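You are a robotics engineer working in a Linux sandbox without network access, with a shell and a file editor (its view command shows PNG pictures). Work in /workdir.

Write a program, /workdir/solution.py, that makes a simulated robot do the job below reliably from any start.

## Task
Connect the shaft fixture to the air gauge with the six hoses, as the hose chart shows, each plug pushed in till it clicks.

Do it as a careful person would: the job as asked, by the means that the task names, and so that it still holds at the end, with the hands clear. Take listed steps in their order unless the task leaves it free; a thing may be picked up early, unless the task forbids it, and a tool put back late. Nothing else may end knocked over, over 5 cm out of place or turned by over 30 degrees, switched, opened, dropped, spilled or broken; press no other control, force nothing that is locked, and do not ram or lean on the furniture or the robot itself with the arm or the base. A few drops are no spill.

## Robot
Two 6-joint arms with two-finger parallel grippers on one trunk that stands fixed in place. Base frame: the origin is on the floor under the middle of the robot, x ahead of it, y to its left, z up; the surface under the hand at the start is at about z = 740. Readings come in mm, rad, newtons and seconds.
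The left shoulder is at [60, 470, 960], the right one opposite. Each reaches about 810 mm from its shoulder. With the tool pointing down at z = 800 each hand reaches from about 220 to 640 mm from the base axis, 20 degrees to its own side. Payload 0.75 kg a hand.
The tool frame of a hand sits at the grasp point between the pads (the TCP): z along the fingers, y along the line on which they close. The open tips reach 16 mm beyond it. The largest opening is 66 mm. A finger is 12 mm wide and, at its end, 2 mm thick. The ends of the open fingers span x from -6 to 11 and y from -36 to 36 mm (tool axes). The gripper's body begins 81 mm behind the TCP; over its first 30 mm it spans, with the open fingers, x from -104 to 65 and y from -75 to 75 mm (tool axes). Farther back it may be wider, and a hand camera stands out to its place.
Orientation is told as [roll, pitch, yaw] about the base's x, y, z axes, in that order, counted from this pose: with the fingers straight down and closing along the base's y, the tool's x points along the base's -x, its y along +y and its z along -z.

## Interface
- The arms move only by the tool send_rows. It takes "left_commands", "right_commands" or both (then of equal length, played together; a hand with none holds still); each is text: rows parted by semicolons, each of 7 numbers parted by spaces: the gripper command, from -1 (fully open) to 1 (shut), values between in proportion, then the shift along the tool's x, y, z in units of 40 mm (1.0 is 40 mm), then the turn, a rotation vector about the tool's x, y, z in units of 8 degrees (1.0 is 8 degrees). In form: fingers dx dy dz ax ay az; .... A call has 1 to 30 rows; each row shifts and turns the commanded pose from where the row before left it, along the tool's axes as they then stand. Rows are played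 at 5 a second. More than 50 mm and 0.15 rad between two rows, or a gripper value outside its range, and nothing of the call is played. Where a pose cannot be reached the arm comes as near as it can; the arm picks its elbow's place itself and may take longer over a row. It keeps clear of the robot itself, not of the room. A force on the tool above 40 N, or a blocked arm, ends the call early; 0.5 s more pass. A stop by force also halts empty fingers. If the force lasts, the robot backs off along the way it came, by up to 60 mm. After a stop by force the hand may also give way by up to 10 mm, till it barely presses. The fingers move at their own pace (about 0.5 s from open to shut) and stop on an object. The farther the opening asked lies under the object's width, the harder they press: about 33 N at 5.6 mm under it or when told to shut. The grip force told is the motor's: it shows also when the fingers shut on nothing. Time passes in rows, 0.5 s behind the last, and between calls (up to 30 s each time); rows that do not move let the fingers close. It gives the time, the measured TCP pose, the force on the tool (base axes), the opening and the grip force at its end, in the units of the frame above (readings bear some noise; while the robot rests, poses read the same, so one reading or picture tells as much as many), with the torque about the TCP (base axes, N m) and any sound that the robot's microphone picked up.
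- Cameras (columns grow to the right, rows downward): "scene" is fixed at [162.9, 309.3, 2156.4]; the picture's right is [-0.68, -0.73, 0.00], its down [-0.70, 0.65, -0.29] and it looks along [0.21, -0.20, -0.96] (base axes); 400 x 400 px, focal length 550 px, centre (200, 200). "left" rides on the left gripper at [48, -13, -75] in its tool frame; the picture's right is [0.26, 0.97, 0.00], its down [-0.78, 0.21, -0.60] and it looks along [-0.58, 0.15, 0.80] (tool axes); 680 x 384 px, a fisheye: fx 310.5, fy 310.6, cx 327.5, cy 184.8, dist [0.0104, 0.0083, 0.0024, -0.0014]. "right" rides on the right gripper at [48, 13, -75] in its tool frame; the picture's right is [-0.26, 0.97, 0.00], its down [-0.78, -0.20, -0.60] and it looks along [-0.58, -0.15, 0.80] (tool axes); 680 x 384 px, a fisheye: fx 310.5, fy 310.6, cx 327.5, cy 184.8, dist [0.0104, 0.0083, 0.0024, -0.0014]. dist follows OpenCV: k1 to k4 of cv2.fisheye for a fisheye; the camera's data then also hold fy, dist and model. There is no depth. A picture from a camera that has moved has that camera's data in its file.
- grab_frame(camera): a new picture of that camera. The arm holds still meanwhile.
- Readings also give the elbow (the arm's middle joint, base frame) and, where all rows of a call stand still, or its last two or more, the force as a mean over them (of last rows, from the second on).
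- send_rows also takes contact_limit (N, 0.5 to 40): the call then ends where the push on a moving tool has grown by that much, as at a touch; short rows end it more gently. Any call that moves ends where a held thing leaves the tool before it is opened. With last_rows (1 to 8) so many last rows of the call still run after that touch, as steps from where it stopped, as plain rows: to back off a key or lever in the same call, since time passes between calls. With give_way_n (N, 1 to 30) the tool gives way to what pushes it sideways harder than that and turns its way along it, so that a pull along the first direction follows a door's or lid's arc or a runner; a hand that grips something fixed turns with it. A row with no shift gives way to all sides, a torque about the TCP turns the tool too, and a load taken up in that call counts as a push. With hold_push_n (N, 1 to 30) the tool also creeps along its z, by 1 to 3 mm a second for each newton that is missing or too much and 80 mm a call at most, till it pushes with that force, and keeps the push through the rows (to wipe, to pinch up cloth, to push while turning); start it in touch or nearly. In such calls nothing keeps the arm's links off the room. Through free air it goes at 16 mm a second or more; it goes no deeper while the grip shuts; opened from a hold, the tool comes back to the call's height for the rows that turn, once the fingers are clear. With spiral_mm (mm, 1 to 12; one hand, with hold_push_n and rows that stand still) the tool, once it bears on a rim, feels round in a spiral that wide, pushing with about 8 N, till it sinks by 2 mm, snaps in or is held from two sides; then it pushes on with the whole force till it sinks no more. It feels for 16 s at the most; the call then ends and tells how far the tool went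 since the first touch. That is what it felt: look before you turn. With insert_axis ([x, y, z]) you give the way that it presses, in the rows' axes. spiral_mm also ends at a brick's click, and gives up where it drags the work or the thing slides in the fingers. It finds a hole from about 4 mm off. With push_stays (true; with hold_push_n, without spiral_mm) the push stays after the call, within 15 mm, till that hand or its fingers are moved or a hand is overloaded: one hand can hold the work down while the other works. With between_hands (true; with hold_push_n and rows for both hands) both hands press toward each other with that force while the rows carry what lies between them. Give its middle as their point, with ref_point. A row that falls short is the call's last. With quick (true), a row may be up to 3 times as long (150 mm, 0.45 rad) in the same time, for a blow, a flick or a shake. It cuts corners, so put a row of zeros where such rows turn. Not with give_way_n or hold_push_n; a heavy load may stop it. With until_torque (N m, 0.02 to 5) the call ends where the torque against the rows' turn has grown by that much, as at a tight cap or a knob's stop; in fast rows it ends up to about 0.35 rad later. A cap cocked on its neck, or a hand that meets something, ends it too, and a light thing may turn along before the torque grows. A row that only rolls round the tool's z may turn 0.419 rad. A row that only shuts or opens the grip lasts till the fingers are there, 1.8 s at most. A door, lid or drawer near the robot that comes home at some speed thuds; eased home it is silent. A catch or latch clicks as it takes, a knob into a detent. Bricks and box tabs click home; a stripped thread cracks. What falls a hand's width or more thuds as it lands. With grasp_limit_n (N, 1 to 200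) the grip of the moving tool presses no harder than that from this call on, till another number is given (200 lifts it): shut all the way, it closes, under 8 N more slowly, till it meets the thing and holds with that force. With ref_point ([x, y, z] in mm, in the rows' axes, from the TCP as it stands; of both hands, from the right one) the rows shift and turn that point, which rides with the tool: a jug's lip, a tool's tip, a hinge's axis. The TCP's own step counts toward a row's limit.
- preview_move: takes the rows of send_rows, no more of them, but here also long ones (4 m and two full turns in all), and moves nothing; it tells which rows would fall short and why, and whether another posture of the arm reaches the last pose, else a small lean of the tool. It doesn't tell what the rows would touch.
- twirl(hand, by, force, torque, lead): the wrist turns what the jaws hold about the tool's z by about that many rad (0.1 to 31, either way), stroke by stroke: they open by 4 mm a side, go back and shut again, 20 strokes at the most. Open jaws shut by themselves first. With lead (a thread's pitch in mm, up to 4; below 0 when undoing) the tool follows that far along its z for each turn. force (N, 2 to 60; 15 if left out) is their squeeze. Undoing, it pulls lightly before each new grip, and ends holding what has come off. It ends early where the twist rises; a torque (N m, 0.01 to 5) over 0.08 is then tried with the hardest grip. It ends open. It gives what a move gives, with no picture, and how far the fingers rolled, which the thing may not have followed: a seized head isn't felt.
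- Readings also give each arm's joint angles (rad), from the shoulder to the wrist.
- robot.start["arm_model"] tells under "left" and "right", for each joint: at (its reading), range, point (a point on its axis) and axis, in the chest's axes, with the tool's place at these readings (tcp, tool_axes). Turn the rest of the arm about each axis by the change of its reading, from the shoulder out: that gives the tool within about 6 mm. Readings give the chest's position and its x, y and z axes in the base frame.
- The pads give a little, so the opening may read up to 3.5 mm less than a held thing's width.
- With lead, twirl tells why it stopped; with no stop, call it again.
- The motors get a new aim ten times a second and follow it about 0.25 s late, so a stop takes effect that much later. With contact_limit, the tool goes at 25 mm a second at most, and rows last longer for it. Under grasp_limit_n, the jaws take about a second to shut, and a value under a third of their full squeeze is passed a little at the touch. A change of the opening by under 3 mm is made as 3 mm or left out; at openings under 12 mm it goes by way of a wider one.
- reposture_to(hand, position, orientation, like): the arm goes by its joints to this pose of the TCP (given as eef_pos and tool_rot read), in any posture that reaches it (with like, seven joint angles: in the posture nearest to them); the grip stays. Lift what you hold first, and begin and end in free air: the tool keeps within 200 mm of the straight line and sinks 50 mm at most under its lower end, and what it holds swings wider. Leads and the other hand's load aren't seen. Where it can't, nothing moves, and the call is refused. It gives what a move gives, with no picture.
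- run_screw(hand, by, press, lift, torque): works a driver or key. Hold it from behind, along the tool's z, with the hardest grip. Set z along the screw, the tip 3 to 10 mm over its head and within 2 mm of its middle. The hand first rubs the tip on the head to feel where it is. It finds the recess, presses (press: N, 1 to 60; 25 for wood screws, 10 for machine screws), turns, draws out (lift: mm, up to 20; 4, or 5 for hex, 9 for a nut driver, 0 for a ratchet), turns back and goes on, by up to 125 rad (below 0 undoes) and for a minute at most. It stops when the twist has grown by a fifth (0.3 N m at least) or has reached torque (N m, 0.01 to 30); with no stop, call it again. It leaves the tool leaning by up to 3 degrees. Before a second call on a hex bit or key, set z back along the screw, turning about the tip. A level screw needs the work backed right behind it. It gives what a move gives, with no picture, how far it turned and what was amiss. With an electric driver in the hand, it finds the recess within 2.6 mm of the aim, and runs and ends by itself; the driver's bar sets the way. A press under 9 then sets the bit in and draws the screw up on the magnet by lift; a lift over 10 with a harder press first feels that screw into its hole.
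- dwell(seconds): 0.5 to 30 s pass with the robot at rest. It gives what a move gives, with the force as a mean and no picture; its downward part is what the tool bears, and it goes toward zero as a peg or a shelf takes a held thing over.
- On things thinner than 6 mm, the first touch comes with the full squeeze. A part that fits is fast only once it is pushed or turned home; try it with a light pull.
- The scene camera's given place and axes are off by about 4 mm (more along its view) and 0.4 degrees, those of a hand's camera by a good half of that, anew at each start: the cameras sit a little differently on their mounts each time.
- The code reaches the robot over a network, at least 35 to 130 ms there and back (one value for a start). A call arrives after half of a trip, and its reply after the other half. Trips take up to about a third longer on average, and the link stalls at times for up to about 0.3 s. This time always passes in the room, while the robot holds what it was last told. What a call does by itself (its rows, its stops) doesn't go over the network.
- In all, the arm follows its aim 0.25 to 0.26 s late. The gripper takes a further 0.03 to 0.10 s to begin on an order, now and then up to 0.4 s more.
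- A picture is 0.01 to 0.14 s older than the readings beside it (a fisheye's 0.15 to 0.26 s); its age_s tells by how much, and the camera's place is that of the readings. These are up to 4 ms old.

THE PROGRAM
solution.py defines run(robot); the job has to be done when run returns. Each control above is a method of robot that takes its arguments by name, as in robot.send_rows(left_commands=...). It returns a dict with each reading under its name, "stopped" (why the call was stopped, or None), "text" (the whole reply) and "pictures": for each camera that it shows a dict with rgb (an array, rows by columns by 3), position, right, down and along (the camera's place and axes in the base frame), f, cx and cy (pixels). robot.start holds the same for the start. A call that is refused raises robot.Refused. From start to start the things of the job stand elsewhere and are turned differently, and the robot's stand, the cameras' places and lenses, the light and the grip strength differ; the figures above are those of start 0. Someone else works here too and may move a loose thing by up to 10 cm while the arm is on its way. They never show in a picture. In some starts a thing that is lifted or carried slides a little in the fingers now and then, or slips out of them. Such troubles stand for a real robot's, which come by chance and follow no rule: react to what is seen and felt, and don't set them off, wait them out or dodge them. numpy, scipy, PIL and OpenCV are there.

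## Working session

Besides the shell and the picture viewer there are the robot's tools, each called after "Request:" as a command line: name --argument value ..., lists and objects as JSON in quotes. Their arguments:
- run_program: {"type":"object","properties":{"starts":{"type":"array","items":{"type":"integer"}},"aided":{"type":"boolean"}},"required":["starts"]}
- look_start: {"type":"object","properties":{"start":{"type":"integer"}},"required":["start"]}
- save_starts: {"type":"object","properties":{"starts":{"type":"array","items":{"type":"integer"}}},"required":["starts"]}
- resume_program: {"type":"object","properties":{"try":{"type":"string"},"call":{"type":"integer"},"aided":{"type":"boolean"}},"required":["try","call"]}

Start 0 reads:
clock: 0.0
left_eef_pos: [326.4, 136.6, 984.1]
left_tool_rot: [0.017, 0.014, -0.004]
left_force: [-0.7, 0.6, 0.0]
left_wrist_torque: [0.02, 0.03, -0.03]
left_width: 66.1
left_gripper_force: 0.1
left_joint angles: [0.897, 0.262, 0.0, 1.477, 0.0, 1.424, 0.894]
left_elbow: [144.9, 364.1, 1233.9]
right_eef_pos: [314.2, -162.4, 1068.8]
right_tool_rot: [-0.016, 0.014, 0.004]
right_force: [0.3, 0.6, -0.3]
right_wrist_torque: [-0.04, 0.02, 0.0]
right_width: 66.1
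right_gripper_force: 0.0
right_joint angles: [0.88, 0.152, 0.0, 1.351, 0.0, 1.662, 0.874]
right_elbow: [126.0, -390.2, 1247.9]
chest position: [-0.1, 0.1, 960.2]
chest axes: [[1.0, -0.0004, 0.0], [0.0004, 1.0, 0.0], [0.0, 0.0, 1.0]]
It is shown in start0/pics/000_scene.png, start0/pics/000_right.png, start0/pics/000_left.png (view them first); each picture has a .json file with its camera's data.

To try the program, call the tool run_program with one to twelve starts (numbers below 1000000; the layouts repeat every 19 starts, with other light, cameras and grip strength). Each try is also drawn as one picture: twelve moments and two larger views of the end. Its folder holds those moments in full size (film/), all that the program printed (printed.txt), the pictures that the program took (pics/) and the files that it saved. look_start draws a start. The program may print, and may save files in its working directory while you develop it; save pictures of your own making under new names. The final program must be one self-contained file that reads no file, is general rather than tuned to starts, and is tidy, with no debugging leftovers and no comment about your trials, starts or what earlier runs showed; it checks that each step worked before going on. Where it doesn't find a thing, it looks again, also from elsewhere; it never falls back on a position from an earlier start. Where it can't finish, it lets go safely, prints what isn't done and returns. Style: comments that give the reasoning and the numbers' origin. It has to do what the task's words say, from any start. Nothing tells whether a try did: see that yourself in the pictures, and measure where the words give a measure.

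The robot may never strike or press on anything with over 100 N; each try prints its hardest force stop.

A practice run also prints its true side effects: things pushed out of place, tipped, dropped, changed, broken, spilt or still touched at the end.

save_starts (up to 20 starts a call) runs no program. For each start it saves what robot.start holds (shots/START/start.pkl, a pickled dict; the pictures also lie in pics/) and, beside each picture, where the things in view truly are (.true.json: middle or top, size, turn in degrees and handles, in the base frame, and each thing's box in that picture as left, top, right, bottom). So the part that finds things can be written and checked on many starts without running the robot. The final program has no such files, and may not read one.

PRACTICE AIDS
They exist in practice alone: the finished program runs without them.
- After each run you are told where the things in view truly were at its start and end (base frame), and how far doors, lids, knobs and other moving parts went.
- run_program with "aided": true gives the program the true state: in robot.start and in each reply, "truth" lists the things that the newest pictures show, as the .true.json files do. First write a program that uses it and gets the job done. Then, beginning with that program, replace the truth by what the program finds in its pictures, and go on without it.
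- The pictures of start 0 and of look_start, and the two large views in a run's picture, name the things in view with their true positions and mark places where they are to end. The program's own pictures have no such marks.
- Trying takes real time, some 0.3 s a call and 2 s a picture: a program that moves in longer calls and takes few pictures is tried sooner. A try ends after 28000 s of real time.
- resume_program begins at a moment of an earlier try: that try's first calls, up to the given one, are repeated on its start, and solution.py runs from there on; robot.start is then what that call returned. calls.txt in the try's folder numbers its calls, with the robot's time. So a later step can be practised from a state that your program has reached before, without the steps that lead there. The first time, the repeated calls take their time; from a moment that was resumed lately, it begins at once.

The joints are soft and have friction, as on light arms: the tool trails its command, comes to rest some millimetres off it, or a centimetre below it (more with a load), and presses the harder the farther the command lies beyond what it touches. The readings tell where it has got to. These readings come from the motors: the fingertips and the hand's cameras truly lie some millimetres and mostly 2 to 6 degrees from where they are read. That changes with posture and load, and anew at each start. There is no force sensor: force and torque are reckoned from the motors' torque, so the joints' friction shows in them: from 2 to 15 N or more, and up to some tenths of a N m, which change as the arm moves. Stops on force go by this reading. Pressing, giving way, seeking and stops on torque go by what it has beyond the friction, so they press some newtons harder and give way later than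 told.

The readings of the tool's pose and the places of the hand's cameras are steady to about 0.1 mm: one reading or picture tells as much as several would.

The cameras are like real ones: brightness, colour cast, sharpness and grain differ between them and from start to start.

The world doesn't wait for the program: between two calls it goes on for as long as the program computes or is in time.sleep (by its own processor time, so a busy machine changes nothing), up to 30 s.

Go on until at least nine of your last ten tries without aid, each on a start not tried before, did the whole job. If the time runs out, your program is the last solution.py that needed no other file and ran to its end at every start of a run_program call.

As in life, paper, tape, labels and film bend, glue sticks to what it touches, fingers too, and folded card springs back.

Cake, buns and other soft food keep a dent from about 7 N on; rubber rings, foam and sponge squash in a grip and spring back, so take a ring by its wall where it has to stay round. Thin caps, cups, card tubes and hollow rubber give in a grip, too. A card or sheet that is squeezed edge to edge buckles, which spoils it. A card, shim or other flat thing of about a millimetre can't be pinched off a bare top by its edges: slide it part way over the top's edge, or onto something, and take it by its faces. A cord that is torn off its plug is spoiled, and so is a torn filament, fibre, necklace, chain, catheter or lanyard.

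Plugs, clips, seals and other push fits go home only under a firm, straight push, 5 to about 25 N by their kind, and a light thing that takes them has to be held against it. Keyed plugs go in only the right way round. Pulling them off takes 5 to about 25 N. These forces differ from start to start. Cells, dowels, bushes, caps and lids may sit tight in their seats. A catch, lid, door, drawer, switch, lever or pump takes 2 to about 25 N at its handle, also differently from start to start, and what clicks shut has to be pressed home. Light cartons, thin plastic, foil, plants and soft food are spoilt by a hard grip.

```bash
cd /workdir; ls -laR . | head -50; cat start0/pics/*.json; nproc; free -g; python3 -c "import cv2, scipy, numpy; print(cv2.__version__, scipy.__version__, numpy.__version__)"
```

```text
.:
total 16
drwxr-xr-x  4 agent agent 4096 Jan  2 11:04 .
drwxr-xr-x 22 root  root  4096 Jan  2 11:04 ..
drwxr-xr-x  2 agent agent 4096 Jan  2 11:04 pics
drwxr-xr-x  3 agent agent 4096 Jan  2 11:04 start0

./pics:
total 8
drwxr-xr-x 2 agent agent 4096 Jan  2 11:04 .
drwxr-xr-x 4 agent agent 4096 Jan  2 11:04 ..

./start0:
total 12
drwxr-xr-x 3 agent agent 4096 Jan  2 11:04 .
drwxr-xr-x 4 agent agent 4096 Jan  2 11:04 ..
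drwxr-xr-x 2 agent agent 4096 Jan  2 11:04 pics

./start0/pics:
total 1036
drwxr-xr-x 2 agent agent   4096 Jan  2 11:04 .
drwxr-xr-x 3 agent agent   4096 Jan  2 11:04 ..
-rw-r--r-- 1 agent agent    270 Jan  1  1970 000_left.json
-rw-r--r-- 1 agent agent 411115 Jan  1  1970 000_left.png
-rw-r--r-- 1 agent agent    273 Jan  1  1970 000_right.json
-rw-r--r-- 1 agent agent 348331 Jan  1  1970 000_right.png
-rw-r--r-- 1 agent agent    197 Jan  1  1970 000_scene.json
-rw-r--r-- 1 agent agent 272541 Jan  1  1970 000_scene.png
{"position": [279.1, 123.0, 1057.9], "right": [-0.2528, 0.9673, 0.0203], "down": [0.784, 0.1925, 0.5902], "along": [0.5669, 0.1651, -0.807], "f": 310.5, "cx": 327.5, "cy": 184.8, "fy": 310.6, "dist": [0.0104, 0.0083, 0.0024, -0.0014], "model": "fisheye", "age_s": 0.238}{"position": [267.6, -148.9, 1143.9], "right": [0.2512, 0.9678, -0.0181], "down": [0.7841, -0.1925, 0.59], "along": [0.5675, -0.1624, -0.8072], "f": 310.5, "cx": 327.5, "cy": 184.8, "fy": 310.6, "dist": [0.0104, 0.0083, 0.0024, -0.0014], "model": "fisheye", "age_s": 0.179}{"position": [162.9, 309.3, 2156.4], "right": [-0.6832, -0.7302, 0.0], "down": [-0.6991, 0.6541, -0.2888], "along": [0.2109, -0.1973, -0.9574], "f": 549.5, "cx": 200.0, "cy": 200.0, "age_s": 0.036}2
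               total        used        free      shared  buff/cache   available
Mem:               3           0           3           0           0           3
Swap:              0           0           0
4.12.0 1.16.1 2.3.5
```

View /workdir/start0/pics/000_scene.png

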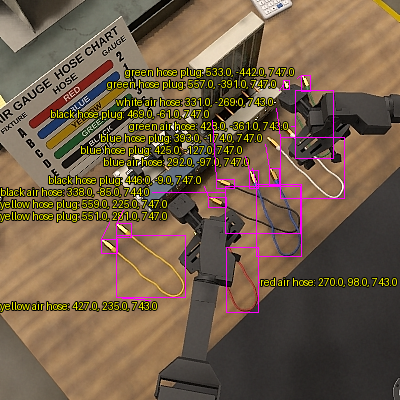

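View /workdir/start0/pics/000_left.png

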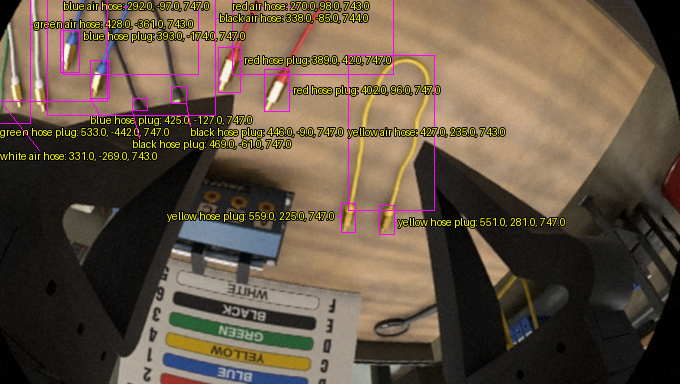

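View /workdir/start0/pics/000_right.png

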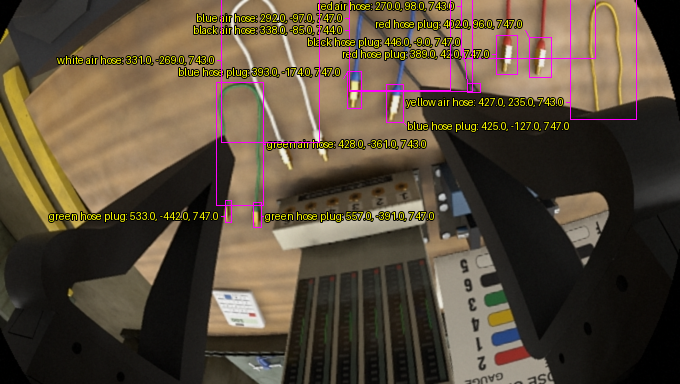

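Request:
save_starts --starts '[0,1,2,3,4,5,6,7,8,9,10,11,12,13,14,15,16,17,18]'

```text
shots/0: start.pkl, pics/000_scene.true.json, pics/000_right.true.json, pics/000_left.true.json
shots/1: start.pkl, pics/000_scene.true.json, pics/000_right.true.json, pics/000_left.true.json
shots/2: start.pkl, pics/000_scene.true.json, pics/000_right.true.json, pics/000_left.true.json
shots/3: start.pkl, pics/000_scene.true.json, pics/000_right.true.json, pics/000_left.true.json
shots/4: start.pkl, pics/000_scene.true.json, pics/000_right.true.json, pics/000_left.true.json
shots/5: start.pkl, pics/000_scene.true.json, pics/000_right.true.json, pics/000_left.true.json
shots/6: start.pkl, pics/000_scene.true.json, pics/000_right.true.json, pics/000_left.true.json
shots/7: start.pkl, pics/000_scene.true.json, pics/000_right.true.json, pics/000_left.true.json
shots/8: start.pkl, pics/000_scene.true.json, pics/000_right.true.json, pics/000_left.true.json
shots/9: start.pkl, pics/000_scene.true.json, pics/000_right.true.json, pics/000_left.true.json
shots/10: start.pkl, pics/000_scene.true.json, pics/000_right.true.json, pics/000_left.true.json
shots/11: start.pkl, pics/000_scene.true.json, pics/000_right.true.json, pics/000_left.true.json
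shots/12: start.pkl, pics/000_scene.true.json, pics/000_right.true.json, pics/000_left.true.json
shots/13: start.pkl, pics/000_scene.true.json, pics/000_right.true.json, pics/000_left.true.json
shots/14: start.pkl, pics/000_scene.true.json, pics/000_right.true.json, pics/000_left.true.json
shots/15: start.pkl, pics/000_scene.true.json, pics/000_right.true.json, pics/000_left.true.json
shots/16: start.pkl, pics/000_scene.true.json, pics/000_right.true.json, pics/000_left.true.json
shots/17: start.pkl, pics/000_scene.true.json, pics/000_right.true.json, pics/000_left.true.json
shots/18: start.pkl, pics/000_scene.true.json, pics/000_right.true.json, pics/000_left.true.json
```

```bash
cd /workdir; ls -la shots/0 shots/0/pics; cat shots/0/pics/000_scene.true.json; echo; cat shots/0/pics/000_left.true.json; echo; python3 -c "
import pickle
d=pickle.load(open('shots/0/start.pkl','rb'))
for k,v in d.items():
    if k=='pictures':
        for c,p in v.items(): print(c,{a:(b if a!='rgb' else b.shape) for a,b in p.items()})
    else: print(k,':',v)
"
```

```text
shots/0:
total 2016
drwxr-xr-x  3 agent agent    4096 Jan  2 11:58 .
drwxr-xr-x 21 agent agent    4096 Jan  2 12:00 ..
drwxr-xr-x  2 agent agent    4096 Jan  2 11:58 pics
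-rw-r--r--  1 agent agent 2051553 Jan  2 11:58 start.pkl

shots/0/pics:
total 1036
drwxr-xr-x 2 agent agent   4096 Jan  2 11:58 .
drwxr-xr-x 3 agent agent   4096 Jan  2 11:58 ..
-rw-r--r-- 1 agent agent    270 Jan  1  1970 000_left.json
-rw-r--r-- 1 agent agent 410303 Jan  1  1970 000_left.png
-rw-r--r-- 1 agent agent   3007 Jan  1  1970 000_left.true.json
-rw-r--r-- 1 agent agent    273 Jan  1  1970 000_right.json
-rw-r--r-- 1 agent agent 340894 Jan  1  1970 000_right.png
-rw-r--r-- 1 agent agent   2951 Jan  1  1970 000_right.true.json
-rw-r--r-- 1 agent agent    197 Jan  1  1970 000_scene.json
-rw-r--r-- 1 agent agent 266679 Jan  1  1970 000_scene.png
-rw-r--r-- 1 agent agent   2987 Jan  1  1970 000_scene.true.json
{"time_s": 0.0, "things": [{"name": "red air hose", "centre": [270.0, 98.0, 743.0], "corners": [[367.0, 47.0, 747.0], [379.0, 102.0, 747.0], [196.0, 143.0, 742.0], [185.0, 98.0, 742.0]], "top_z": 747.0, "box": [226, 247, 258, 312]}, {"name": "red hose plug", "centre": [402.0, 96.0, 747.0], "size": [14.0, 16.0, 50.0], "yaw": 176.0, "tilt": 90, "foot_top_z": [740.0, 754.0]}, {"name": "red hose plug", "centre": [389.0, 42.0, 747.0], "size": [14.0, 16.0, 50.0], "yaw": 162.0, "tilt": 90, "foot_top_z": [740.0, 754.0]}, {"name": "blue air hose", "centre": [292.0, -97.0, 747.0], "corners": [[371.0, -166.0, 747.0], [404.0, -118.0, 748.0], [228.0, -35.0, 746.0], [210.0, -79.0, 749.0]], "top_z": 749.0, "box": [256, 184, 301, 256]}, {"name": "blue hose plug", "centre": [425.0, -127.0, 747.0], "size": [14.0, 16.0, 50.0], "yaw": -23.0, "tilt": 88, "foot_top_z": [740.0, 755.0], "box": [249, 170, 258, 188]}, {"name": "blue hose plug", "centre": [393.0, -174.0, 747.0], "size": [14.0, 16.0, 50.0], "yaw": 98.0, "tilt": 90, "foot_top_z": [740.0, 754.0], "box": [269, 168, 279, 185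]}, {"name": "yellow air hose", "centre": [427.0, 235.0, 743.0], "corners": [[343.0, 206.0, 742.0], [536.0, 222.0, 747.0], [528.0, 277.0, 747.0], [335.0, 240.0, 742.0]], "top_z": 747.0, "box": [116, 235, 185, 297]}, {"name": "yellow hose plug", "centre": [551.0, 281.0, 747.0], "size": [14.0, 16.0, 50.0], "yaw": -171.0, "tilt": 90, "foot_top_z": [740.0, 754.0], "box": [101, 239, 117, 253]}, {"name": "yellow hose plug", "centre": [559.0, 225.0, 747.0], "size": [14.0, 16.0, 50.0], "yaw": -172.0, "tilt": 90, "foot_top_z": [740.0, 754.0], "box": [116, 223, 131, 237]}, {"name": "green air hose", "centre": [428.0, -361.0, 743.0], "corners": [[512.0, -432.0, 747.0], [536.0, -381.0, 747.0], [354.0, -305.0, 742.0], [339.0, -345.0, 742.0]], "top_z": 747.0, "box": [295, 90, 333, 158]}, {"name": "green hose plug", "centre": [557.0, -391.0, 747.0], "size": [14.0, 16.0, 50.0], "yaw": 159.0, "tilt": 90, "foot_top_z": [740.0, 754.0], "box": [283, 80, 289, 89]}, {"name": "green hose plug", "centre": [533.0, -442.0, 747.0], "size": [14.0, 16.0, 50.0], "yaw": 145.0, "tilt": 90, "foot_top_z": [740.0, 754.0], "box": [301, 75, 310, 91]}, {"name": "black air hose", "centre": [338.0, -85.0, 744.0], "corners": [[268.0, -141.0, 747.0], [448.0, -71.0, 747.0], [424.0, -17.0, 747.0], [247.0, -104.0, 743.0]], "top_z": 748.0, "box": [225, 186, 300, 233]}, {"name": "black hose plug", "centre": [446.0, -9.0, 747.0], "size": [14.0, 16.0, 50.0], "yaw": 123.0, "tilt": 90, "foot_top_z": [740.0, 754.0], "box": [208, 197, 226, 207]}, {"name": "black hose plug", "centre": [469.0, -61.0, 747.0], "size": [14.0, 16.0, 50.0], "yaw": 134.0, "tilt": 90, "foot_top_z": [740.0, 754.0], "box": [216, 179, 234, 188]}, {"name": "white air hose", "centre": [331.0, -269.0, 743.0], "corners": [[244.0, -292.0, 742.0], [437.0, -297.0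, 747.0], [438.0, -241.0, 747.0], [240.0, -249.0, 742.0]], "top_z": 747.0, "box": [280, 137, 344, 198]}]}
{"time_s": 0.0, "things": [{"name": "red air hose", "centre": [270.0, 98.0, 743.0], "corners": [[367.0, 47.0, 747.0], [379.0, 102.0, 747.0], [196.0, 143.0, 742.0], [185.0, 98.0, 742.0]], "top_z": 747.0, "box": [232, -116, 393, 74]}, {"name": "red hose plug", "centre": [402.0, 96.0, 747.0], "size": [14.0, 16.0, 50.0], "yaw": 176.0, "tilt": 90, "foot_top_z": [740.0, 754.0], "box": [264, 69, 289, 111]}, {"name": "red hose plug", "centre": [389.0, 42.0, 747.0], "size": [14.0, 16.0, 50.0], "yaw": 162.0, "tilt": 90, "foot_top_z": [740.0, 754.0], "box": [218, 47, 240, 92]}, {"name": "blue air hose", "centre": [292.0, -97.0, 747.0], "corners": [[371.0, -166.0, 747.0], [404.0, -118.0, 748.0], [228.0, -35.0, 746.0], [210.0, -79.0, 749.0]], "top_z": 749.0, "box": [63, -126, 198, 74]}, {"name": "blue hose plug", "centre": [425.0, -127.0, 747.0], "size": [14.0, 16.0, 50.0], "yaw": -23.0, "tilt": 88, "foot_top_z": [740.0, 755.0], "box": [90, 60, 109, 98]}, {"name": "blue hose plug", "centre": [393.0, -174.0, 747.0], "size": [14.0, 16.0, 50.0], "yaw": 98.0, "tilt": 90, "foot_top_z": [740.0, 754.0], "box": [60, 30, 79, 72]}, {"name": "yellow air hose", "centre": [427.0, 235.0, 743.0], "corners": [[343.0, 206.0, 742.0], [536.0, 222.0, 747.0], [528.0, 277.0, 747.0], [335.0, 240.0, 742.0]], "top_z": 747.0, "box": [348, 55, 434, 210]}, {"name": "yellow hose plug", "centre": [551.0, 281.0, 747.0], "size": [14.0, 16.0, 50.0], "yaw": -171.0, "tilt": 90, "foot_top_z": [740.0, 754.0], "box": [379, 205, 394, 234]}, {"name": "yellow hose plug", "centre": [559.0, 225.0, 747.0], "size": [14.0, 16.0, 50.0], "yaw": -172.0, "tilt": 90, "foot_top_z": [740.0, 754.0], "box": [341, 203, 355, 232]}, {"name":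 "green air hose", "centre": [428.0, -361.0, 743.0], "corners": [[512.0, -432.0, 747.0], [536.0, -381.0, 747.0], [354.0, -305.0, 742.0], [339.0, -345.0, 742.0]], "top_z": 747.0, "box": [-31, -12, 30, 123]}, {"name": "green hose plug", "centre": [557.0, -391.0, 747.0], "size": [14.0, 16.0, 50.0], "yaw": 159.0, "tilt": 90, "foot_top_z": [740.0, 754.0]}, {"name": "green hose plug", "centre": [533.0, -442.0, 747.0], "size": [14.0, 16.0, 50.0], "yaw": 145.0, "tilt": 90, "foot_top_z": [740.0, 754.0], "box": [-26, 108, -15, 130]}, {"name": "black air hose", "centre": [338.0, -85.0, 744.0], "corners": [[268.0, -141.0, 747.0], [448.0, -71.0, 747.0], [424.0, -17.0, 747.0], [247.0, -104.0, 743.0]], "top_z": 748.0, "box": [47, -104, 215, 115]}, {"name": "black hose plug", "centre": [446.0, -9.0, 747.0], "size": [14.0, 16.0, 50.0], "yaw": 123.0, "tilt": 90, "foot_top_z": [740.0, 754.0], "box": [171, 86, 186, 103]}, {"name": "black hose plug", "centre": [469.0, -61.0, 747.0], "size": [14.0, 16.0, 50.0], "yaw": 134.0, "tilt": 90, "foot_top_z": [740.0, 754.0], "box": [132, 98, 147, 110]}, {"name": "white air hose", "centre": [331.0, -269.0, 743.0], "corners": [[244.0, -292.0, 742.0], [437.0, -297.0, 747.0], [438.0, -241.0, 747.0], [240.0, -249.0, 742.0]], "top_z": 747.0, "box": [-29, -114, 107, 101]}]}
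stopped : None
text : clock: 0.0
left_eef_pos: [326.4, 136.6, 984.1]
left_tool_rot: [0.017, 0.014, -0.004]
left_force: [-0.7, 0.6, 0.0]
left_wrist_torque: [0.02, 0.03, -0.03]
left_width: 66.1
left_gripper_force: 0.1
left_joint angles: [0.897, 0.262, 0.0, 1.477, 0.0, 1.424, 0.894]
left_elbow: [144.9, 364.1, 1233.9]
right_eef_pos: [314.2, -162.4, 1068.8]
right_tool_rot: [-0.016, 0.014, 0.004]
right_force: [0.3, 0.6, -0.3]
right_wrist_torque: [-0.04, 0.02, 0.0]
right_width: 66.1
right_gripper_force: 0.0
right_joint angles: [0.88, 0.152, 0.0, 1.351, 0.0, 1.662, 0.874]
right_elbow: [126.0, -390.2, 1247.9]
chest position: [-0.1, 0.1, 960.2]
chest axes: [[1.0, -0.0004, 0.0], [0.0004, 1.0, 0.0], [0.0, 0.0, 1.0]]
clock : 0.0
left_eef_pos : [326.4, 136.6, 984.1]
left_tool_rot : [0.017, 0.014, -0.004]
left_force : [-0.7, 0.6, 0.0]
left_wrist_torque : [0.02, 0.03, -0.03]
left_width : 66.1
left_gripper_force : 0.1
left_joint angles : [0.897, 0.262, 0.0, 1.477, 0.0, 1.424, 0.894]
left_elbow : [144.9, 364.1, 1233.9]
right_eef_pos : [314.2, -162.4, 1068.8]
right_tool_rot : [-0.016, 0.014, 0.004]
right_force : [0.3, 0.6, -0.3]
right_wrist_torque : [-0.04, 0.02, 0.0]
right_width : 66.1
right_gripper_force : 0.0
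right_joint angles : [0.88, 0.152, 0.0, 1.351, 0.0, 1.662, 0.874]
right_elbow : [126.0, -390.2, 1247.9]
chest position : [-0.1, 0.1, 960.2]
chest axes : [[1.0, -0.0004, 0.0], [0.0004, 1.0, 0.0], [0.0, 0.0, 1.0]]
scene {'position': array([ 162.9,  309.3, 2156.4]), 'right': array([-0.6832, -0.7302,  0.    ]), 'down': array([-0.6991,  0.6541, -0.2888]), 'along': array([ 0.2109, -0.1973, -0.9574]), 'f': 549.5, 'cx': 200.0, 'cy': 200.0, 'age_s': 0.036, 'rgb': (400, 400, 3)}
right {'position': array([ 267.6, -148.9, 1143.9]), 'right': array([ 0.2512,  0.9678, -0.0181]), 'down': array([ 0.7841, -0.1925,  0.59  ]), 'along': array([ 0.5675, -0.1624, -0.8072]), 'f': 310.5, 'cx': 327.5, 'cy': 184.8, 'fy': 310.6, 'dist': array([ 0.0104,  0.0083,  0.0024, -0.0014]), 'model': 'fisheye', 'age_s': 0.179, 'rgb': (384, 680, 3)}
left {'position': array([ 279.1,  123. , 1057.9]), 'right': array([-0.2528,  0.9673,  0.0203]), 'down': array([0.784 , 0.1925, 0.5902]), 'along': array([ 0.5669,  0.1651, -0.807 ]), 'f': 310.5, 'cx': 327.5, 'cy': 184.8, 'fy': 310.6, 'dist': array([ 0.0104,  0.0083,  0.0024, -0.0014]), 'model': 'fisheye', 'age_s': 0.238, 'rgb': (384, 680, 3)}
arm_model : {'left': {'at': [0.89658, 0.26232, 0.0, 1.47742, 0.00052, 1.42454, 0.89291], 'range': [[-3.05433, 3.05433], [-1.81514, 1.22173], [0.0, 0.0], [0.03491, 3.10669], [-3.05433, 3.05433], [-1.8326, 2.19911], [-3.05433, 3.05433]], 'point': [[60.0, 470.0, -48.1], [60.0, 470.0, 0.0], [60.0, 470.0, 0.0], [144.5, 364.3, 274.3], [267.6, 210.3, 240.6], [329.1, 133.2, 223.8], [327.5, 135.1, 119.1]], 'axis': [[0.0, 0.0, -1.0], [0.7812, 0.6242, 0.0], [0.0, 0.0, 0.0], [0.7812, 0.6242, 0.0], [-0.6154, 0.7701, 0.1682], [0.7812, 0.6243, -0.0006], [0.0147, -0.0174, 0.9997]], 'slides': [False, False, False, False, False, False, False], 'tcp':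 [326.2, 136.7, 24.1], 'tool_axes': [[-0.9999, 0.0028, 0.0139], [0.003, 0.9998, 0.0174], [-0.0139, 0.0174, -0.9998]]}, 'right': {'at': [0.88017, 0.15115, 0.0, 1.35036, 0.0007, 1.66155, 0.87458], 'range': [[-3.05433, 3.05433], [-1.81514, 1.22173], [0.0, 0.0], [0.03491, 3.10669], [-3.05433, 3.05433], [-1.8326, 2.19911], [-3.05433, 3.05433]], 'point': [[60.0, -470.0, -48.0], [60.0, -470.0, 0.0], [60.0, -470.0, 0.0], [126.3, -389.8, 287.6], [253.4, -236.0, 301.5], [316.9, -159.1, 308.4], [315.5, -160.8, 203.7]], 'axis': [[0.0, 0.0, 1.0], [-0.7708, 0.637, 0.0], [0.0, 0.0, 0.0], [-0.7708, 0.637, 0.0], [0.6355, 0.769, 0.0692], [-0.7709, 0.637, 0.0007], [-0.0142, -0.0161, -0.9998]], 'slides': [False, False, False, False, False, False, False], 'tcp': [314.2, -162.3, 108.7], 'tool_axes': [[-0.9999, -0.0048, 0.0135], [-0.005, 0.9999, -0.016], [-0.0134, -0.0161, -0.9998]]}}
```

```bash
cd /workdir; mkdir -p v; python3 -c "
import cv2, numpy as np
for k in range(0,19,6):
    ims=[cv2.resize(cv2.imread(f'shots/{i}/pics/000_scene.png'),(600,600),interpolation=cv2.INTER_CUBIC) for i in range(k,min(k+6,19))]
    while len(ims)<6: ims.append(np.zeros_like(ims[0]))
    cv2.imwrite(f'v/sc{k}.png',np.vstack([np.hstack(ims[:3]),np.hstack(ims[3:])]))
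a=cv2.imread('shots/0/pics/000_scene.png'); cv2.imwrite('v/a.png',cv2.resize(a,None,fx=3,fy=3,interpolation=cv2.INTER_CUBIC))
a=cv2.imread('shots/0/pics/000_left.png');b=cv2.imread('shots/0/pics/000_right.png'); cv2.imwrite('v/b.png',cv2.resize(np.vstack([a[::-1,::-1],b[::-1,::-1]]),None,fx=2,fy=2,interpolation=cv2.INTER_CUBIC))
"
```

```text
(no output)
```

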